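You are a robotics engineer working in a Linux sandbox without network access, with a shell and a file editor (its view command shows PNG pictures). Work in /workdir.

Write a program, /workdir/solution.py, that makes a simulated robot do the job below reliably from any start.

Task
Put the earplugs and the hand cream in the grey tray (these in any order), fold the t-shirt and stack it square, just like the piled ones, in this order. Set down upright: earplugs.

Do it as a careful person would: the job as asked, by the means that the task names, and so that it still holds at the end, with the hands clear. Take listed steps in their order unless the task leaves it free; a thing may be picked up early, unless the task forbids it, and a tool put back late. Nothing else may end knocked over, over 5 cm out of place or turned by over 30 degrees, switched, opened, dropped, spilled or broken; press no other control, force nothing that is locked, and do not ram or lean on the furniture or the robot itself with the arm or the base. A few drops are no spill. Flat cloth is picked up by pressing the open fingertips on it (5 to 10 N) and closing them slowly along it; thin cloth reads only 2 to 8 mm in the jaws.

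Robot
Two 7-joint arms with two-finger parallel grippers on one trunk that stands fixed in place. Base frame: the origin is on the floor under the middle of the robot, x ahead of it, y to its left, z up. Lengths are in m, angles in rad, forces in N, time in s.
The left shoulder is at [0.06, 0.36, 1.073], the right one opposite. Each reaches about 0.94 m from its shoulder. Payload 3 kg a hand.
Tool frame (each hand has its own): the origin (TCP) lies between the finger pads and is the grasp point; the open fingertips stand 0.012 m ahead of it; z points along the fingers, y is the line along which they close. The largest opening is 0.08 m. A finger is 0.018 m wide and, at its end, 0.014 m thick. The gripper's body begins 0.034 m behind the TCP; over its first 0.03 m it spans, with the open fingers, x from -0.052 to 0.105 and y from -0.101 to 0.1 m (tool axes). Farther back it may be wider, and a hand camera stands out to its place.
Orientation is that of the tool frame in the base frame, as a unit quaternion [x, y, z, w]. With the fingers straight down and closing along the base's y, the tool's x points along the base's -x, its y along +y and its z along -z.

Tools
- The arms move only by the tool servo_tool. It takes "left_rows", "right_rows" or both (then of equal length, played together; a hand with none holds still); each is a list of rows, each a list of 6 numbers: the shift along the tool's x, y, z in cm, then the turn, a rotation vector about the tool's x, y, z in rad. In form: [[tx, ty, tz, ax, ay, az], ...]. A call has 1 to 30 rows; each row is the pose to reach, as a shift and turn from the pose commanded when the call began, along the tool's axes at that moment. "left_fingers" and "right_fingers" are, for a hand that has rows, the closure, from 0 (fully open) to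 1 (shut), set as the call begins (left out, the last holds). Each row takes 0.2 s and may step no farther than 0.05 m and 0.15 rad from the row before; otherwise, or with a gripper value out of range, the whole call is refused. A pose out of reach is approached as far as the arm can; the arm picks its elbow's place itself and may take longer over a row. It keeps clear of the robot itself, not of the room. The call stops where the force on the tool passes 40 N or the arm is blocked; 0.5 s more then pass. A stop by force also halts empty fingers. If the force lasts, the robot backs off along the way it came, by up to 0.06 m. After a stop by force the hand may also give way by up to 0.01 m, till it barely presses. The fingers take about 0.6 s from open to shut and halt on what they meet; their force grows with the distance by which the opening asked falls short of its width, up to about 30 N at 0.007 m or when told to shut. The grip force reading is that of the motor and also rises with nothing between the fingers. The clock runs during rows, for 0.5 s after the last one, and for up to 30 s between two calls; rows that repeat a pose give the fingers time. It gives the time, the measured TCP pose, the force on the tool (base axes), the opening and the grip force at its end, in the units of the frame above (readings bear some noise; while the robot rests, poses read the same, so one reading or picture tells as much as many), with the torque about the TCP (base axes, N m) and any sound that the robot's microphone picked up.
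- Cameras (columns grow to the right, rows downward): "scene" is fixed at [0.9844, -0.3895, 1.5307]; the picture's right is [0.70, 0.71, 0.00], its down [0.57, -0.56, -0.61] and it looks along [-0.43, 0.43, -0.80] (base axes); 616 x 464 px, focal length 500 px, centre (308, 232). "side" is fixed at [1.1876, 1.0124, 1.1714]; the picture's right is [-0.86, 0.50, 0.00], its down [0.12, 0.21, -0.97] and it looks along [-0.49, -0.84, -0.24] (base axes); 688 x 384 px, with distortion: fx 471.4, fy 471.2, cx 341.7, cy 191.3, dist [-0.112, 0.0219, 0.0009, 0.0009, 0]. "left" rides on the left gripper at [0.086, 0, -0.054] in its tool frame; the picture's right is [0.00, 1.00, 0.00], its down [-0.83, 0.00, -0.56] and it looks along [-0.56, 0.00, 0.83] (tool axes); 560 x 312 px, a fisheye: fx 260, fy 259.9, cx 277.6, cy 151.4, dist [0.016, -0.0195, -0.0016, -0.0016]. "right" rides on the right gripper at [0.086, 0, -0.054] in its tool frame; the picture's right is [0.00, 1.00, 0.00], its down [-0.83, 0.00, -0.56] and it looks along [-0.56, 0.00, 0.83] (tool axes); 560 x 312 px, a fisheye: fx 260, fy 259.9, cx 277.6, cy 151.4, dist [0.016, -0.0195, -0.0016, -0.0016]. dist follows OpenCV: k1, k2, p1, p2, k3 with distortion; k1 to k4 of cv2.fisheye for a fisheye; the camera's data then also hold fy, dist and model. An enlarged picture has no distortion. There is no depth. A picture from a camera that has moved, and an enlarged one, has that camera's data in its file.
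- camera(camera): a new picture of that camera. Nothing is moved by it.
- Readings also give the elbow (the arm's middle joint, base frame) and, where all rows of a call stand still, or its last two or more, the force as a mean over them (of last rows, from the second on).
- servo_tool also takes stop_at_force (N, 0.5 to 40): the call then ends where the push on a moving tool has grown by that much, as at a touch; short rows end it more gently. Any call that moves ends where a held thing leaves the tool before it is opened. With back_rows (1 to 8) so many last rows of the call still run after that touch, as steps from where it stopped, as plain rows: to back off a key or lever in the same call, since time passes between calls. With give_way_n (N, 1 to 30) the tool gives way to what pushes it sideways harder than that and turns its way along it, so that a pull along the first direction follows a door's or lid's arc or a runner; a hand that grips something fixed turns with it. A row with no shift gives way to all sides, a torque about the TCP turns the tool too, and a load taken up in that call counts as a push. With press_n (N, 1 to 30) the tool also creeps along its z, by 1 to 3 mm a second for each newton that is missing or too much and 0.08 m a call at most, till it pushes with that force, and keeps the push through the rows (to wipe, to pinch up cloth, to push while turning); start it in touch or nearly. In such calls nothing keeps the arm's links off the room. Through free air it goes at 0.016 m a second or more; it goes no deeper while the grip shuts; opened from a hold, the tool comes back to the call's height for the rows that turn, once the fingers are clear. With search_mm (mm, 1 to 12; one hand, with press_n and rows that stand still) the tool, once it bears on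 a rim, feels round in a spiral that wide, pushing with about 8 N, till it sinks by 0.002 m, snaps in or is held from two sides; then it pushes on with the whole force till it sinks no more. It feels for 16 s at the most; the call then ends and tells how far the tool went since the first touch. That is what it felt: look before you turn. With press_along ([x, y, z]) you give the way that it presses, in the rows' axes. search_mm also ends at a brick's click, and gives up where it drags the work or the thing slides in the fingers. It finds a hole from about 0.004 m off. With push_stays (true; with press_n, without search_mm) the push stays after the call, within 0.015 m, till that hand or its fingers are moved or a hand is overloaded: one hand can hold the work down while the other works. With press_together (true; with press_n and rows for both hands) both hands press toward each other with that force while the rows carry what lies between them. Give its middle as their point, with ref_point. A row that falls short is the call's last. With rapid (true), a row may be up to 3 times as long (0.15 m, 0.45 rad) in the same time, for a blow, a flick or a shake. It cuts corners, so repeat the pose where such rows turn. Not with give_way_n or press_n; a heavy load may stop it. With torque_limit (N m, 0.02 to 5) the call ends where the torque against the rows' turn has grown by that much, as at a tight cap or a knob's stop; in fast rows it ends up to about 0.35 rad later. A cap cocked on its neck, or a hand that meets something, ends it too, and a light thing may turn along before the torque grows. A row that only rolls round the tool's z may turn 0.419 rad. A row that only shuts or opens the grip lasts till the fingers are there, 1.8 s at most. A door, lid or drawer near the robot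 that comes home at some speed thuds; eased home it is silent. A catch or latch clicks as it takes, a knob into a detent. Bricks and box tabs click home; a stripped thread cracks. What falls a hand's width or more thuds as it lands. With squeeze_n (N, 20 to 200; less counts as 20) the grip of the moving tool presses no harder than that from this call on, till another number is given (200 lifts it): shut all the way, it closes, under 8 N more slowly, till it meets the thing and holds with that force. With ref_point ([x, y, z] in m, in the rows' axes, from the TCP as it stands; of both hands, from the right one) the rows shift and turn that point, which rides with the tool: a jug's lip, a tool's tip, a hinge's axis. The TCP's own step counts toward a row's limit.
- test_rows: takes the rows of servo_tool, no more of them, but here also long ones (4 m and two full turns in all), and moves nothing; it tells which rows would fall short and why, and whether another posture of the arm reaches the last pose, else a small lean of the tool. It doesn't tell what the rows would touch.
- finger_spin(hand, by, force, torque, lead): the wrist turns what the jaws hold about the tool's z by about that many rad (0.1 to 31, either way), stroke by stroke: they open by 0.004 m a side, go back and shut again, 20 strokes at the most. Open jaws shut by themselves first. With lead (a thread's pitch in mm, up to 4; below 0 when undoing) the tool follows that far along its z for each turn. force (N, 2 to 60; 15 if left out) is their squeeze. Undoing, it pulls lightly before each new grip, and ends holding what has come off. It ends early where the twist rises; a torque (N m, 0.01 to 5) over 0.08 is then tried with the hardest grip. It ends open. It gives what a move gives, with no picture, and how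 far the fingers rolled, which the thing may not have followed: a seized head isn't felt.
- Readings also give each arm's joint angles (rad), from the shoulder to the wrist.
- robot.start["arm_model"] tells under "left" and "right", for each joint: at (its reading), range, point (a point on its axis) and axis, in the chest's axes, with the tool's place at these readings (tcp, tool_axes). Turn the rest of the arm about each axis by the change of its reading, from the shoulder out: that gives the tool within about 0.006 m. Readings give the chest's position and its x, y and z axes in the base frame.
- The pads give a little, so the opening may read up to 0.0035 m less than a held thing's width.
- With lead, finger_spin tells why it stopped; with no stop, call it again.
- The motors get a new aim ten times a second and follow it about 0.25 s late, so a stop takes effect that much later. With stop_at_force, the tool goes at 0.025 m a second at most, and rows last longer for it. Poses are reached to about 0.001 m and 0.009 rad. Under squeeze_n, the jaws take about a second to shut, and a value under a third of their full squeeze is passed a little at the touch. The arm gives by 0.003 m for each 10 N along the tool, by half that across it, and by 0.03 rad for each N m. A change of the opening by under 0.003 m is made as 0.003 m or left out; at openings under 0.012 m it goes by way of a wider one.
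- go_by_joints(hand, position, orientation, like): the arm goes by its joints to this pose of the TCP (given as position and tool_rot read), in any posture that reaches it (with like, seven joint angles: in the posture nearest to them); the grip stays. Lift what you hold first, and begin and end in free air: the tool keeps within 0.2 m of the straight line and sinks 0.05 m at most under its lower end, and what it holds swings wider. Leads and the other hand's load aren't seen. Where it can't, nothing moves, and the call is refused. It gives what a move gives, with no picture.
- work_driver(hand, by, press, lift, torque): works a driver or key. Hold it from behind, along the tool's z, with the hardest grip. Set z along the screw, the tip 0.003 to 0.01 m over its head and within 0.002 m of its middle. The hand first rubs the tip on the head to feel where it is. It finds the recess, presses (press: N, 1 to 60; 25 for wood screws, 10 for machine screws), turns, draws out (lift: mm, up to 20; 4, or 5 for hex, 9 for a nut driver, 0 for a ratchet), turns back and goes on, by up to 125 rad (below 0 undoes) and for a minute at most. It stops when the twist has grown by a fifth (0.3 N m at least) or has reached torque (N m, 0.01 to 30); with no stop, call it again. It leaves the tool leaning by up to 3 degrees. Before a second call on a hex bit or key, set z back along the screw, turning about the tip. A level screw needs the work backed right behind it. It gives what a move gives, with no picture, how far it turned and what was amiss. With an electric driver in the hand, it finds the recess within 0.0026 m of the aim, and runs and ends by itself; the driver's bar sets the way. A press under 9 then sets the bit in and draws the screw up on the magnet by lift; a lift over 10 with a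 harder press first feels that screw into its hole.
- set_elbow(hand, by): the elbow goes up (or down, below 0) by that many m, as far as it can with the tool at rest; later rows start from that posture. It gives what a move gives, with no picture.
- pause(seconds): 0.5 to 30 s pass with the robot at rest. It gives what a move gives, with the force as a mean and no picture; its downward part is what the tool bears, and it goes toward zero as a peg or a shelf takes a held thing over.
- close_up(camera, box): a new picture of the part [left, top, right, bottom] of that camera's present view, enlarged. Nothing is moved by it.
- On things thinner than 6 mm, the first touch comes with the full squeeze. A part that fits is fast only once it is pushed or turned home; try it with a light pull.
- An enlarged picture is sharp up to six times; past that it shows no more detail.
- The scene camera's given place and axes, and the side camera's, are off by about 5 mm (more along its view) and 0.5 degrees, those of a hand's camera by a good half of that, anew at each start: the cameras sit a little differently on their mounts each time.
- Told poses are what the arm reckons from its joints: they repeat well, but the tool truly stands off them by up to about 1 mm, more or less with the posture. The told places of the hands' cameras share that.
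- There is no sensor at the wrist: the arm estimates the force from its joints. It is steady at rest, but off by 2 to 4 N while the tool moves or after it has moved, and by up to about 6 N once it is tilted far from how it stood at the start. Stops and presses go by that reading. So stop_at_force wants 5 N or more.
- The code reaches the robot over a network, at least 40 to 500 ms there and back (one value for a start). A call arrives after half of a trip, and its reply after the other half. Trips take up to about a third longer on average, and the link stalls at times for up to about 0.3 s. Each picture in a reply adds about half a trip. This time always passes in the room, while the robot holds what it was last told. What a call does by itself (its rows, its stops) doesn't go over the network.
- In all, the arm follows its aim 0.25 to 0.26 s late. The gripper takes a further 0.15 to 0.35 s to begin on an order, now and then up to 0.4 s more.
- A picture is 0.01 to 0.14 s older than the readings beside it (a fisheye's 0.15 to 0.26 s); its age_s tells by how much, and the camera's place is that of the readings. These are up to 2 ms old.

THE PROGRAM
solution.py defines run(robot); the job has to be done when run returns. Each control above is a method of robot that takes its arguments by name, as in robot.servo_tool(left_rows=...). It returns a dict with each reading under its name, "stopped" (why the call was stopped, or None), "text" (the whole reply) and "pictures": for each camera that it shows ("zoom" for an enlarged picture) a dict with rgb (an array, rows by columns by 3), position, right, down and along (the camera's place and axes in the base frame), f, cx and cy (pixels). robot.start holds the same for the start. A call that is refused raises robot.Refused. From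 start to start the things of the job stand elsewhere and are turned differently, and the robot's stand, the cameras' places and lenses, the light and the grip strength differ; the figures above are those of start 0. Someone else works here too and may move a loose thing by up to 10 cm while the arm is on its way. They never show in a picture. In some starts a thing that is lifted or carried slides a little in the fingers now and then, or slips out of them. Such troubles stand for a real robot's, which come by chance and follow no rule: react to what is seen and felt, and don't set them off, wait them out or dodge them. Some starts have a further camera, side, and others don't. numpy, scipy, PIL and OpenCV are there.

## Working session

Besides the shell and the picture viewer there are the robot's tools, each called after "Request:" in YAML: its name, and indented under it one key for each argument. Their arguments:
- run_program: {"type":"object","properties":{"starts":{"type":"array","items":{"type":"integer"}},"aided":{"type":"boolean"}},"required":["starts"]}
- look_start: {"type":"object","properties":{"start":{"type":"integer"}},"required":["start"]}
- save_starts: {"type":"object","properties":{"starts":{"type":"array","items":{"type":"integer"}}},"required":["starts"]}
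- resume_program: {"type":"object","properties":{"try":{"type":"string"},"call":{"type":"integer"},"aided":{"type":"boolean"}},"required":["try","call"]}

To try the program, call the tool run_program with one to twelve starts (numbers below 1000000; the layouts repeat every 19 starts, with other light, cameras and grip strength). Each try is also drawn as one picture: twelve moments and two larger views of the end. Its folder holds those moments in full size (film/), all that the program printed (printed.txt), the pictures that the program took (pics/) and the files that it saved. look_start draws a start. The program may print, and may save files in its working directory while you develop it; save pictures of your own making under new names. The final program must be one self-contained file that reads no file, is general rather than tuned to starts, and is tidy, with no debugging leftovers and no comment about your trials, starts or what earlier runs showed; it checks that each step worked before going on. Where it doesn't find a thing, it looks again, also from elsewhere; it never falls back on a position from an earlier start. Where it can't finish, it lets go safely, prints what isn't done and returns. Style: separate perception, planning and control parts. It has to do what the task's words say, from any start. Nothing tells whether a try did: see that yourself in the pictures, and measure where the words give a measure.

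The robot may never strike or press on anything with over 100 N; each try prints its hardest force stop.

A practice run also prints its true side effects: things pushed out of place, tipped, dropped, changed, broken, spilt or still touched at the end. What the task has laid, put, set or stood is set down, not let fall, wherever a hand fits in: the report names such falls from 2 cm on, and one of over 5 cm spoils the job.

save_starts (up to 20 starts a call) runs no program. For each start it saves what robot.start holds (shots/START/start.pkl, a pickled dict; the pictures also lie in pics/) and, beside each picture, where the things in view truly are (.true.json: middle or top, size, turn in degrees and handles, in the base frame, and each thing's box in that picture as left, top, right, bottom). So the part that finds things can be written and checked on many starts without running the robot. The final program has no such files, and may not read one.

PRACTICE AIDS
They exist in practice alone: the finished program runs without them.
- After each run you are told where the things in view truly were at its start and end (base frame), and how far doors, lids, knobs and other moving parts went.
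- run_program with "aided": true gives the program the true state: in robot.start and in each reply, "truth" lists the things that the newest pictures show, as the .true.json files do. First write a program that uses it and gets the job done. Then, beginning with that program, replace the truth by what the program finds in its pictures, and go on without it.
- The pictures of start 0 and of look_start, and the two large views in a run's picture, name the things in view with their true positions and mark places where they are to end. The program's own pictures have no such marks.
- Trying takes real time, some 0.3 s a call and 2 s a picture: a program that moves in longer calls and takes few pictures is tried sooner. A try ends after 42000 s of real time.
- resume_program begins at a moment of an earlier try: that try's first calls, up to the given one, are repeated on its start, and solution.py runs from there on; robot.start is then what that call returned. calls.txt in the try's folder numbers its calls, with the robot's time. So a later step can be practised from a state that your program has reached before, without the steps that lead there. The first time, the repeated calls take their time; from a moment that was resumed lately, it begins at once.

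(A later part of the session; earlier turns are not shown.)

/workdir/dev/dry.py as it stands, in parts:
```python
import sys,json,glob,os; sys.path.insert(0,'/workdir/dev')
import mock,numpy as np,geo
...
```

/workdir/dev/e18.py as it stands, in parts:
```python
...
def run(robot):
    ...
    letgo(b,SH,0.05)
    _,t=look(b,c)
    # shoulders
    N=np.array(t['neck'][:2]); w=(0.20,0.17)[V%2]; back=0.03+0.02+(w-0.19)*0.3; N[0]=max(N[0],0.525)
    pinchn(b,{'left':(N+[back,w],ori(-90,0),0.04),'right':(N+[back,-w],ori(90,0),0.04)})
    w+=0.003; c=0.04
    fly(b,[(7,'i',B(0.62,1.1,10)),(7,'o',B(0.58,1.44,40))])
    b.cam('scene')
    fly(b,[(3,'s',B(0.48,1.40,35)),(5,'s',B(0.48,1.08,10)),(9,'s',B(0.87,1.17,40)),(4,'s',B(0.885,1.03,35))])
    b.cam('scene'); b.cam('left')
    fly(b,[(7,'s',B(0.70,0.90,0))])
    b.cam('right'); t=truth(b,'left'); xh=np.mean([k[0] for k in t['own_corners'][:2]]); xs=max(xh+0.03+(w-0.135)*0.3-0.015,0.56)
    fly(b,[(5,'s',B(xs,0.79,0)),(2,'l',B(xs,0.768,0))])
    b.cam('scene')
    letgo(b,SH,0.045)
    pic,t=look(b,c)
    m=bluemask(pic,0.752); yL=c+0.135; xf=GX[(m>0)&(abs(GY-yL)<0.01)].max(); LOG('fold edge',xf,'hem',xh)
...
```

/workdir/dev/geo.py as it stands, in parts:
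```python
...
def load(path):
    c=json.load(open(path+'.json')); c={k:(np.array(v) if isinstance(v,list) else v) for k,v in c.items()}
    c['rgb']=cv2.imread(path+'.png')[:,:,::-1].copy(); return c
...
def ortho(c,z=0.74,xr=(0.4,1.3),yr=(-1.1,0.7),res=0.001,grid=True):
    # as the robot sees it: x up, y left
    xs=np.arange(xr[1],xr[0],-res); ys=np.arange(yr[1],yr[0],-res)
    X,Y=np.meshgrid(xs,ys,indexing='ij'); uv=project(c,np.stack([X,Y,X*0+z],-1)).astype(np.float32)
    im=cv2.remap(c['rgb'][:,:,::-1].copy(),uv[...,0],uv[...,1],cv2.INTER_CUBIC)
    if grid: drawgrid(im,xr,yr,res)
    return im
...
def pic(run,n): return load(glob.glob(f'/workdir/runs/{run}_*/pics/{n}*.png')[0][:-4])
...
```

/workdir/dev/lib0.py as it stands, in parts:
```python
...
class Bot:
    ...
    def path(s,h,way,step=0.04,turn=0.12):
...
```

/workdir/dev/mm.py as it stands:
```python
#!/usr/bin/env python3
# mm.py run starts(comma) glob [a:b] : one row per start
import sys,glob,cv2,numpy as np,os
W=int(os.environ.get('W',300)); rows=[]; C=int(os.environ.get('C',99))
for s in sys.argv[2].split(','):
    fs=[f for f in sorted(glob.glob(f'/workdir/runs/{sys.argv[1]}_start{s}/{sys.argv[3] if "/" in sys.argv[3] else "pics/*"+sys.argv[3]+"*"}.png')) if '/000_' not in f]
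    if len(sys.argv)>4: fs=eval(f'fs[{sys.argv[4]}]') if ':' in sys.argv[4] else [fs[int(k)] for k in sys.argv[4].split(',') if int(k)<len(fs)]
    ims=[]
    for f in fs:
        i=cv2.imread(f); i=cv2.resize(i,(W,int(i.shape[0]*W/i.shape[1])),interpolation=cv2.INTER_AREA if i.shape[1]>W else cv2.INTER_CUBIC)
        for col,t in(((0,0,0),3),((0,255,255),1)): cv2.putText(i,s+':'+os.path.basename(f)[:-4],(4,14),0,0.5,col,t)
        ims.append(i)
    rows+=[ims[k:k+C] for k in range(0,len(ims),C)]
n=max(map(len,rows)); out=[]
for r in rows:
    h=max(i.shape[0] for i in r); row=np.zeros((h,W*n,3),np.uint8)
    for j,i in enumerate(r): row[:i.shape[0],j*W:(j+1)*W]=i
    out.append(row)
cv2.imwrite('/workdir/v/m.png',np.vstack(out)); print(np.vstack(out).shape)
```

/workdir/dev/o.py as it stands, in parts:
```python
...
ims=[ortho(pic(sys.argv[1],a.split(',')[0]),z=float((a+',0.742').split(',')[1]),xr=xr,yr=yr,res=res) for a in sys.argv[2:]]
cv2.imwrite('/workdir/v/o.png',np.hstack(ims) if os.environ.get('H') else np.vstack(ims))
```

Request:
run_program:
  starts: [3,0,4,1,6,5]
  aided: true

```text
start 3: the program crashed; ended at 165 s after 96 calls; force stops 0; side effects: tee pile was pushed out of place; picture: runs/023_start3/film.png
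truly, at the start (base frame, m): earplugs middle [0.603, -0.047, 0.763], turned -114.0 degrees; grey tray top [0.799, 0.187, 0.744], turned -117.0 degrees; hand cream middle [0.71, 0.01, 0.755], turned 18.0 degrees; work t-shirt middle [0.79, -0.291, 0.757], its own corners (two of the hem, then the upper outer ends) [[0.758, -0.438, 0.742], [0.78, -0.432, 0.741], [0.596, -0.231, 0.741], [0.687, -0.324, 0.746]], the middle of its top edge [0.854, -0.038, 0.746], 32% lying open; grey tray middle [0.799, 0.187, 0.752], turned -117.0 degrees
truly, at the end (base frame, m): earplugs middle [0.836, 0.411, 0.767], turned -110.0 degrees; grey tray top [0.875, 0.395, 0.744], turned -121.0 degrees; hand cream middle [0.893, 0.374, 0.759], turned 8.0 degrees; work t-shirt middle [0.666, -0.157, 0.757], its own corners (two of the hem, then the upper outer ends) [[0.52, -0.168, 0.73], [0.54, -0.18, 0.566], [0.576, -0.097, 0.763], [0.671, -0.185, 0.765]], the middle of its top edge [0.751, -0.13, 0.784], 21% lying open
Traceback (most recent call last):
  File "solution.py", line 370, in run
    m=bluemask(pic,0.752); yL=c+0.135; xf=GX[(m>0)&(abs(GY-yL)<0.01)].max(); LOG('fold edge',xf,'hem',xh)
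                                          ~~~~~~~~~~~~~~~~~~~~~~~~~~~~~~~^^
ValueError: zero-size array to reduction operation maximum which has no identity

start 0: the program crashed; ended at 205 s after 110 calls; force stops 3, the hardest at 45 N; side effects: tee pile was pushed out of place; work tee is still touched; picture: runs/023_start0/film.png
truly, at the start (base frame, m): earplugs middle [0.654, -0.022, 0.763], turned -98.0 degrees; grey tray top [0.703, 0.239, 0.744], turned -80.0 degrees; hand cream middle [0.748, 0.084, 0.755], turned -23.0 degrees; work t-shirt middle [0.79, -0.241, 0.757], its own corners (two of the hem, then the upper outer ends) [[0.758, -0.388, 0.742], [0.78, -0.382, 0.741], [0.596, -0.181, 0.741], [0.687, -0.274, 0.746]], the middle of its top edge [0.854, 0.012, 0.746], 32% lying open; grey tray middle [0.703, 0.239, 0.752], turned -80.0 degrees
truly, at the end (base frame, m): earplugs middle [0.642, 0.42, 0.767], turned -94.0 degrees; grey tray top [0.681, 0.43, 0.744], turned -80.0 degrees; hand cream middle [0.708, 0.428, 0.759], turned -27.0 degrees; work t-shirt middle [0.722, -0.302, 0.902], its own corners (two of the hem, then the upper outer ends) [[0.559, -0.295, 0.781], [0.673, -0.255, 0.814], [0.683, -0.27, 0.912], [0.638, -0.255, 0.779]], the middle of its top edge [0.671, -0.381, 0.866], 10% lying open; folded work t-shirt middle [0.666, -0.398, 0.769], turned -94.0 degrees; folded work t-shirt middle [0.671, -0.412, 0.749], turned -97.0 degrees
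   UNREACHABLE left [ 0.815 -0.287  1.029] 0.768
Traceback (most recent call last):
  File "solution.py", line 381, in run
    fly(b,[(12,'s',P(0.265,zr,20))]); b.cam('scene')
    ~~~^^^^^^^^^^^^^^^^^^^^^^^^^^^^^
  File "solution.py", line 152, in fly
    return b.play(tr,fingers,**kw)
           ~~~~~~^^^^^^^^^^^^^^^^^
  File "solution.py", line 53, in play
    if e>0.03 and not rep['stopped']: raise RuntimeError('fell short')
                                      ^^^^^^^^^^^^^^^^^^^^^^^^^^^^^^^^
RuntimeError: fell short

start 4: the program crashed; ended at 163 s after 83 calls; force stops 0; side effects: tee pile was pushed out of place; work tee is still touched; picture: runs/023_start4/film.png
truly, at the start (base frame, m): earplugs middle [0.665, 0.151, 0.763], turned -108.0 degrees; grey tray top [0.677, 0.341, 0.744], turned -81.0 degrees; hand cream middle [0.786, 0.206, 0.755], turned -165.0 degrees; work t-shirt middle [0.79, -0.141, 0.757], its own corners (two of the hem, then the upper outer ends) [[0.758, -0.288, 0.742], [0.78, -0.282, 0.741], [0.596, -0.081, 0.741], [0.687, -0.174, 0.746]], the middle of its top edge [0.854, 0.112, 0.746], 32% lying open; grey tray middle [0.677, 0.341, 0.752], turned -81.0 degrees
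truly, at the end (base frame, m): earplugs middle [0.627, 0.424, 0.767], turned -105.0 degrees; grey tray top [0.667, 0.433, 0.744], turned -81.0 degrees; hand cream middle [0.696, 0.433, 0.759], turned -166.0 degrees; work t-shirt middle [0.883, 0.047, 0.761], its own corners (two of the hem, then the upper outer ends) [[0.834, -0.179, 0.776], [0.838, 0.263, 0.768], [0.895, 0.307, 0.745], [0.869, -0.221, 0.759]], the middle of its top edge [0.785, 0.069, 0.742], 24% lying open; grey tray middle [0.667, 0.433, 0.752], turned -81.0 degrees; folded work t-shirt middle [0.688, -0.439, 0.769], turned -167.0 degrees; folded work t-shirt middle [0.686, -0.446, 0.749], turned -169.0 degrees
Traceback (most recent call last):
  File "solution.py", line 358, in run
    pinchn(b,{'left':(N+[back,w],ori(-90,0),0.04),'right':(N+[back,-w],ori(90,0),0.04)})
    ~~~~~~^^^^^^^^^^^^^^^^^^^^^^^^^^^^^^^^^^^^^^^^^^^^^^^^^^^^^^^^^^^^^^^^^^^^^^^^^^^^^^
  File "solution.py", line 192, in pinchn
    b.play(tr,fi,tag='approach')
    ~~~~~~^^^^^^^^^^^^^^^^^^^^^^
  File "solution.py", line 53, in play
    if e>0.03 and not rep['stopped']: raise RuntimeError('fell short')
                                      ^^^^^^^^^^^^^^^^^^^^^^^^^^^^^^^^
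RuntimeError: fell short

start 1: the program crashed; ended at 188 s after 107 calls; force stops 0; side effects: tee pile was pushed out of place; work tee is still touched; picture: runs/023_start1/film.png
truly, at the start (base frame, m): earplugs middle [0.695, 0.133, 0.763], turned 73.0 degrees; grey tray top [0.749, 0.291, 0.744], turned -111.0 degrees; hand cream middle [0.826, 0.143, 0.755], turned -92.0 degrees; work t-shirt middle [0.79, -0.191, 0.757], its own corners (two of the hem, then the upper outer ends) [[0.758, -0.338, 0.742], [0.78, -0.332, 0.741], [0.596, -0.131, 0.741], [0.687, -0.224, 0.746]], the middle of its top edge [0.854, 0.062, 0.746], 32% lying open; grey tray middle [0.749, 0.291, 0.752], turned -111.0 degrees
truly, at the end (base frame, m): earplugs middle [0.74, 0.435, 0.767], turned 77.0 degrees; grey tray top [0.78, 0.423, 0.744], turned -111.0 degrees; hand cream middle [0.805, 0.408, 0.759], turned -95.0 degrees; work t-shirt middle [0.751, -0.303, 0.872], its own corners (two of the hem, then the upper outer ends) [[0.618, -0.4, 0.784], [0.715, -0.268, 0.794], [0.792, -0.289, 0.813], [0.623, -0.327, 0.782]], the middle of its top edge [0.703, -0.368, 0.809], 11% lying open; folded work t-shirt middle [0.686, -0.44, 0.769], turned -169.0 degrees; folded work t-shirt middle [0.686, -0.445, 0.749], turned -171.0 degrees
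   UNREACHABLE left [ 0.785 -0.264  1.049] 0.729
Traceback (most recent call last):
  File "solution.py", line 381, in run
    fly(b,[(12,'s',P(0.265,zr,20))]); b.cam('scene')
    ~~~^^^^^^^^^^^^^^^^^^^^^^^^^^^^^
  File "solution.py", line 152, in fly
    return b.play(tr,fingers,**kw)
           ~~~~~~^^^^^^^^^^^^^^^^^
  File "solution.py", line 53, in play
    if e>0.03 and not rep['stopped']: raise RuntimeError('fell short')
                                      ^^^^^^^^^^^^^^^^^^^^^^^^^^^^^^^^
RuntimeError: fell short

start 6: the program ran to its end; ended at 222 s after 107 calls; force stops 0; side effects: tee pile was pushed out of place; picture: runs/023_start6/film.png
truly, at the start (base frame, m): earplugs middle [0.629, -0.076, 0.763], turned 23.0 degrees; grey tray top [0.709, 0.187, 0.744], turned -104.0 degrees; hand cream middle [0.687, 0.001, 0.755], turned 177.0 degrees; work t-shirt middle [0.79, -0.291, 0.757], its own corners (two of the hem, then the upper outer ends) [[0.758, -0.438, 0.742], [0.78, -0.432, 0.741], [0.596, -0.231, 0.741], [0.687, -0.324, 0.746]], the middle of its top edge [0.854, -0.038, 0.746], 32% lying open; grey tray middle [0.709, 0.187, 0.752], turned -104.0 degrees
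truly, at the end (base frame, m): earplugs middle [0.712, 0.426, 0.767], turned 32.0 degrees; grey tray top [0.753, 0.423, 0.744], turned -104.0 degrees; hand cream middle [0.775, 0.408, 0.759], turned 169.0 degrees; work t-shirt middle [0.666, -0.285, 0.808], its own corners (two of the hem, then the upper outer ends) [[0.566, -0.354, 0.787], [0.618, -0.228, 0.758], [0.679, -0.245, 0.789], [0.608, -0.326, 0.78]], the middle of its top edge [0.702, -0.323, 0.799], 12% lying open; folded work t-shirt middle [0.693, -0.444, 0.769], turned -164.0 degrees; folded work t-shirt middle [0.687, -0.449, 0.749], turned -166.0 degrees

start 5: the program crashed; ended at 112 s after 59 calls; force stops 0; side effects: work tee is still touched; picture: runs/023_start5/film.png
truly, at the start (base frame, m): earplugs middle [0.615, 0.191, 0.763], turned -97.0 degrees; grey tray top [0.741, 0.364, 0.744], turned -64.0 degrees; hand cream middle [0.7, 0.216, 0.755], turned -97.0 degrees; work t-shirt middle [0.79, -0.141, 0.757], its own corners (two of the hem, then the upper outer ends) [[0.758, -0.288, 0.742], [0.78, -0.282, 0.741], [0.596, -0.081, 0.741], [0.687, -0.174, 0.746]], the middle of its top edge [0.854, 0.112, 0.746], 32% lying open; grey tray middle [0.741, 0.364, 0.752], turned -64.0 degrees
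truly, at the end (base frame, m): earplugs middle [0.688, 0.405, 0.767], turned -96.0 degrees; grey tray top [0.723, 0.425, 0.744], turned -64.0 degrees; hand cream middle [0.75, 0.436, 0.759], turned -100.0 degrees; work t-shirt middle [0.882, 0.055, 0.759], its own corners (two of the hem, then the upper outer ends) [[0.846, -0.19, 0.773], [0.843, 0.27, 0.782], [0.89, 0.301, 0.745], [0.878, -0.192, 0.752]], the middle of its top edge [0.791, 0.072, 0.742], 24% lying open; grey tray middle [0.723, 0.425, 0.752], turned -64.0 degrees
Traceback (most recent call last):
  File "solution.py", line 358, in run
    pinchn(b,{'left':(N+[back,w],ori(-90,0),0.04),'right':(N+[back,-w],ori(90,0),0.04)})
    ~~~~~~^^^^^^^^^^^^^^^^^^^^^^^^^^^^^^^^^^^^^^^^^^^^^^^^^^^^^^^^^^^^^^^^^^^^^^^^^^^^^^
  File "solution.py", line 192, in pinchn
    b.play(tr,fi,tag='approach')
    ~~~~~~^^^^^^^^^^^^^^^^^^^^^^
  File "solution.py", line 53, in play
    if e>0.03 and not rep['stopped']: raise RuntimeError('fell short')
                                      ^^^^^^^^^^^^^^^^^^^^^^^^^^^^^^^^
RuntimeError: fell short
```

```bash
cd /workdir; W=260 C=7 python3 dev/mm.py 023 3,0,4,1,6,5 scene 0:7; cp v/m.png v/m1.png; W=400 C=4 python3 dev/mm.py 023 0,1,6 scene 7:
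```

```text
(1170, 1820, 3)
(301, 800, 3)
```

View /workdir/v/m1.png

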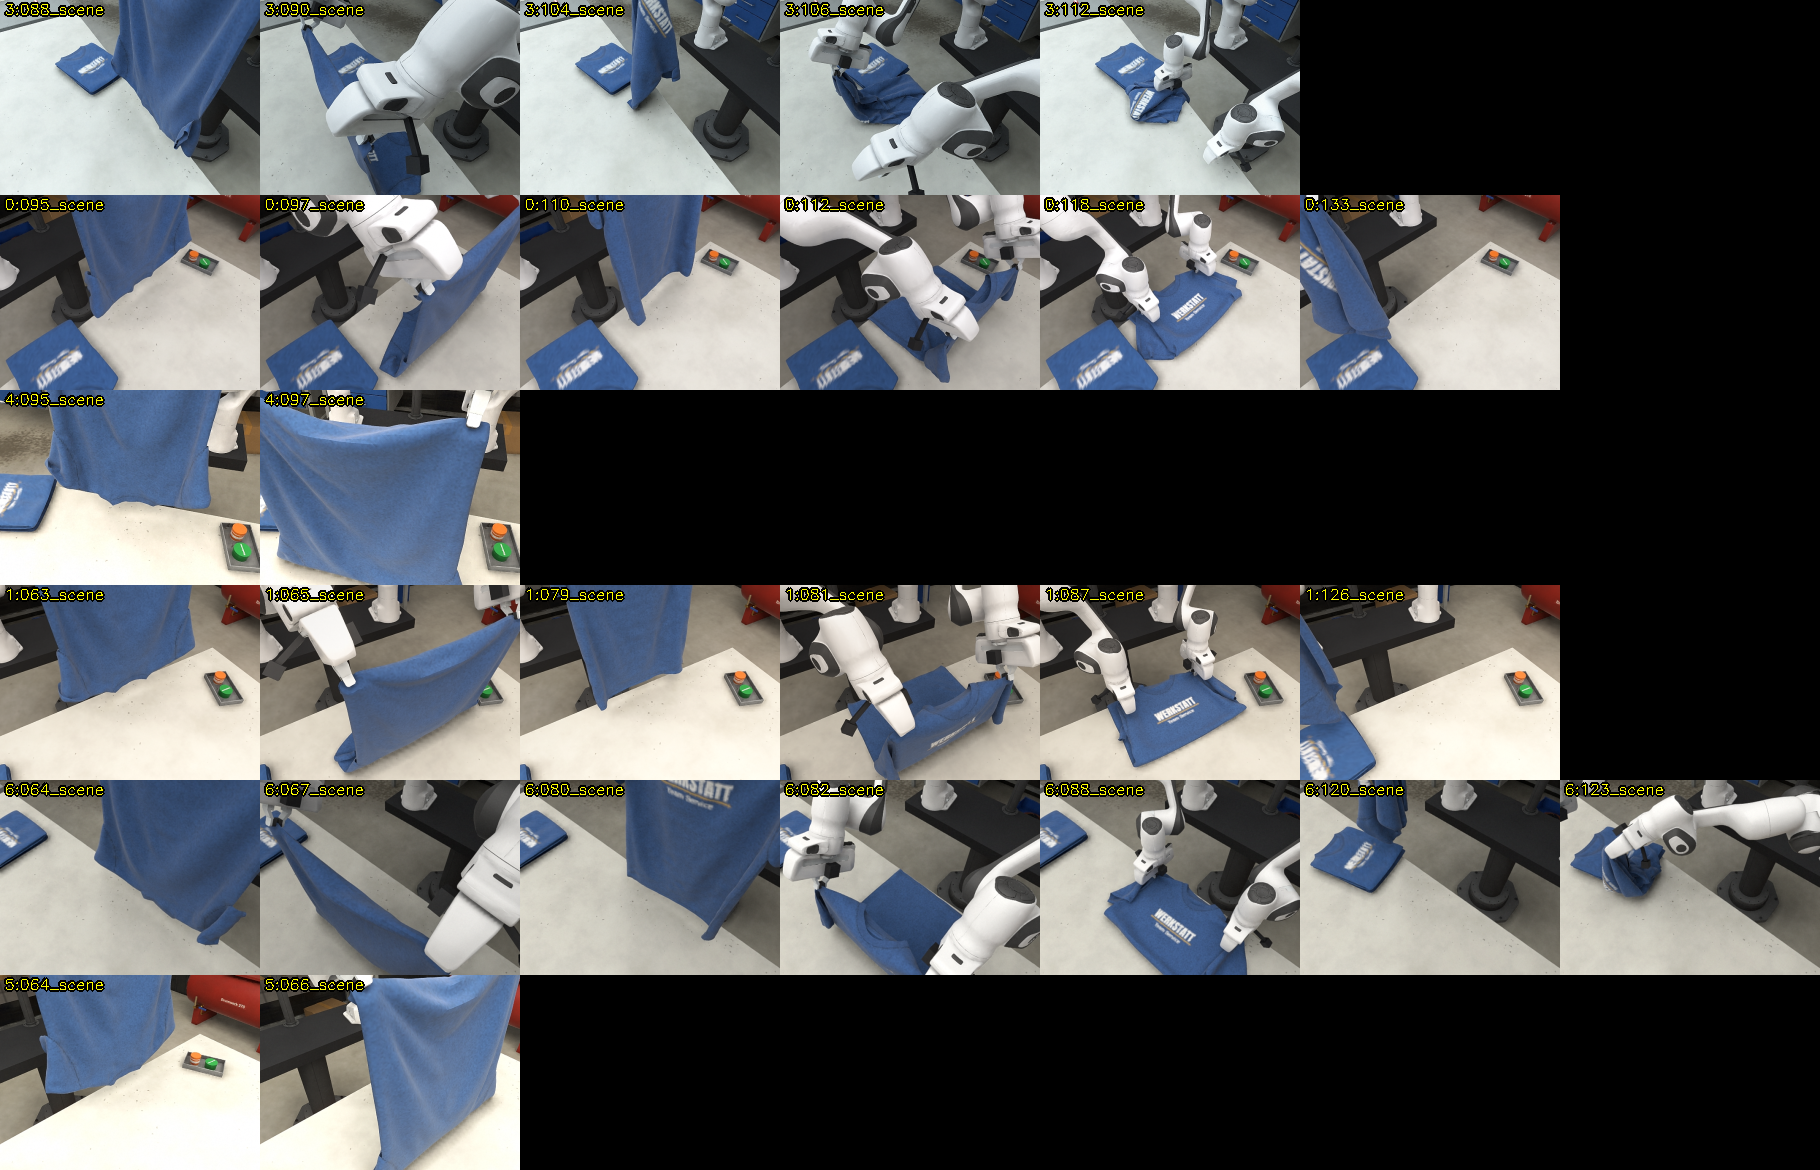

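```bash
cd /workdir; cat > dev/om.py <<'EOF'
#!/usr/bin/env python3
# om.py RUN start:pic[,z] ... : grid of top-down views
import sys,os,glob; sys.path.insert(0,'/workdir/dev')
from geo import *
xr=eval(os.environ.get('X','0.48,1.08')); yr=eval(os.environ.get('Y','-0.45,0.5')); res=float(os.environ.get('R',0.002)); C=int(os.environ.get('C',4))
ims=[]
for a in sys.argv[2:]:
    s,p=a.split(':'); f=sorted(glob.glob(f'/workdir/runs/{sys.argv[1]}_start{s}/pics/{p.split(",")[0]}*.png'))[0]
    i=ortho(load(f[:-4]),z=float((p+',0.745').split(',')[1]),xr=xr,yr=yr,res=res)
    for col,t in(((0,0,0),3),((0,255,255),1)): cv2.putText(i,a,(40,30),0,0.5,col,t)
    ims.append(i)
while len(ims)%C: ims.append(ims[0]*0)
cv2.imwrite('/workdir/v/o.png',np.vstack([np.hstack(ims[k:k+C]) for k in range(0,len(ims),C)]))
EOF
for s in 3 0 4 1 6 5; do echo $s $(ls runs/023_start$s/pics | grep png | sed 's/.png//' | tr '\n' ' '); done; grep -E "close|hem|fitpile|STOP" runs/023_start0/log.txt | grep -v "^      T" | cut -c1-200
```

```text
3 000_left 000_right 000_scene 000_side 002_right 003_left 005_left 017_left 028_left 035_left 056_right 057_left 059_right 068_right 077_right 079_right 080_left 088_scene 090_scene 096_right 097_left 104_scene 106_scene 107_left 109_right 110_left 112_scene 116_right 117_left
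0 000_left 000_right 000_scene 000_side 002_right 003_left 006_left 017_left 029_left 035_left 055_right 056_left 058_right 067_right 076_right 085_right 087_right 088_left 095_scene 097_scene 103_right 104_left 110_scene 112_scene 113_left 115_right 116_left 118_scene 122_right 123_left 125_right 133_scene 134_left
4 000_left 000_right 000_scene 000_side 002_right 003_left 006_left 017_left 029_left 036_left 056_right 057_left 059_right 068_right 077_right 086_right 088_right 089_left 095_scene 097_scene 103_right 104_left
1 000_left 000_right 000_scene 000_side 002_right 003_left 006_left 017_left 028_left 035_left 055_right 057_left 063_scene 065_scene 071_right 072_left 079_scene 081_scene 082_left 084_right 085_left 087_scene 091_right 092_left 095_right 103_right 111_right 119_right 126_scene 127_left
6 000_left 000_right 000_scene 000_side 002_right 003_left 006_left 017_left 029_left 036_left 056_right 057_left 064_scene 067_scene 073_right 074_left 080_scene 082_scene 083_left 085_right 086_left 088_scene 092_right 093_left 096_right 104_right 112_right 120_scene 121_left 123_scene 125_scene 129_scene 130_right 131_right
5 000_left 000_right 000_scene 000_side 002_right 003_left 006_left 017_left 028_left 034_left 055_right 056_left 064_scene 066_scene 072_right 073_left
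[8] move t=17.2 w=60982 | l 0.734,0.244,0.767 F0,-0,0 o51.0 g18 | r 0.621,-0.638,1.200 F-1,-0,-1 o80.1 g0 STOP stopped in row 3 (left hand): the force on the tool changed by as much as was asked; the 
[16] move t=33.1 w=60993 | l 0.661,0.232,0.781 F1,-3,-0 o45.0 g18 | r 0.621,-0.638,1.200 F1,-1,-1 o80.1 g0 STOP stopped in row 3 (left hand): the force on the tool changed by as much as was asked; the
[27] close t=56.7 w=61068 | l 0.548,0.150,0.950 F2,-1,2 o39.9 g0 | r 0.674,-0.277,0.757 F-4,-1,7 o3.9 g30
[31] close t=68.3 w=61188 | l 0.621,-0.182,0.756 F2,-0,8 o3.9 g6 | r 0.679,-0.331,0.846 F-2,-1,-2 o3.9 g30
fitpile [ 0.744 -0.649] 5.1 0.33 0.27 inliers 47 of 51
[43] press t=91.8 w=61327 | l 0.561,0.191,1.096 F2,-1,-1 o79.5 g0 | r 0.653,-0.658,0.789 F-2,2,4 o79.8 g0 STOP stopped in row 3 (right hand): the force on the tool passed its limit at 40 N (the readin
[44] drag t=92.8 w=61329 | l 0.561,0.191,1.096 F1,-1,-1 o79.5 g0 | r 0.656,-0.662,0.789 F-3,-0,1 o79.8 g0 STOP stopped in row 2 (right hand): the force on the tool passed its limit at 40 N (the readin
fitpile [ 0.752 -0.761] 4.2 0.33 0.27 inliers 13 of 15
[51] drag t=105.9 w=61341 | l 0.561,0.192,1.096 F0,-2,-1 o79.5 g0 | r 0.526,-0.556,0.741 F-3,1,0 o19.5 g0 STOP stopped in row 19 (right hand): the force on the tool passed its limit at 45 N (the readi
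fitpile [ 0.782 -0.663] -92.3 0.33 0.27 inliers 22 of 28
fitpile [ 0.68  -0.429] -91.9 0.33 0.27 inliers 17 of 22
[67] close t=134.2 w=61484 | l 0.699,0.195,0.755 F1,-1,6 o4.2 g8 | r 0.720,-0.226,0.755 F0,0,7 o4.2 g10
[80] close t=161.1 w=61784 | l 0.748,0.237,0.754 F1,-2,6 o3.6 g30 | r 0.749,-0.101,0.754 F0,-0,7 o3.3 g9
fold edge 0.8099999999999996 hem 0.5305
fitpile [ 0.681 -0.429] -91.8 0.33 0.27 inliers 18 of 24
[101] close t=195.9 w=62141 | l 0.786,0.176,0.761 F1,-0,7 o3.3 g30 | r 0.554,0.173,0.760 F-4,-4,5 o0.0 g0
```

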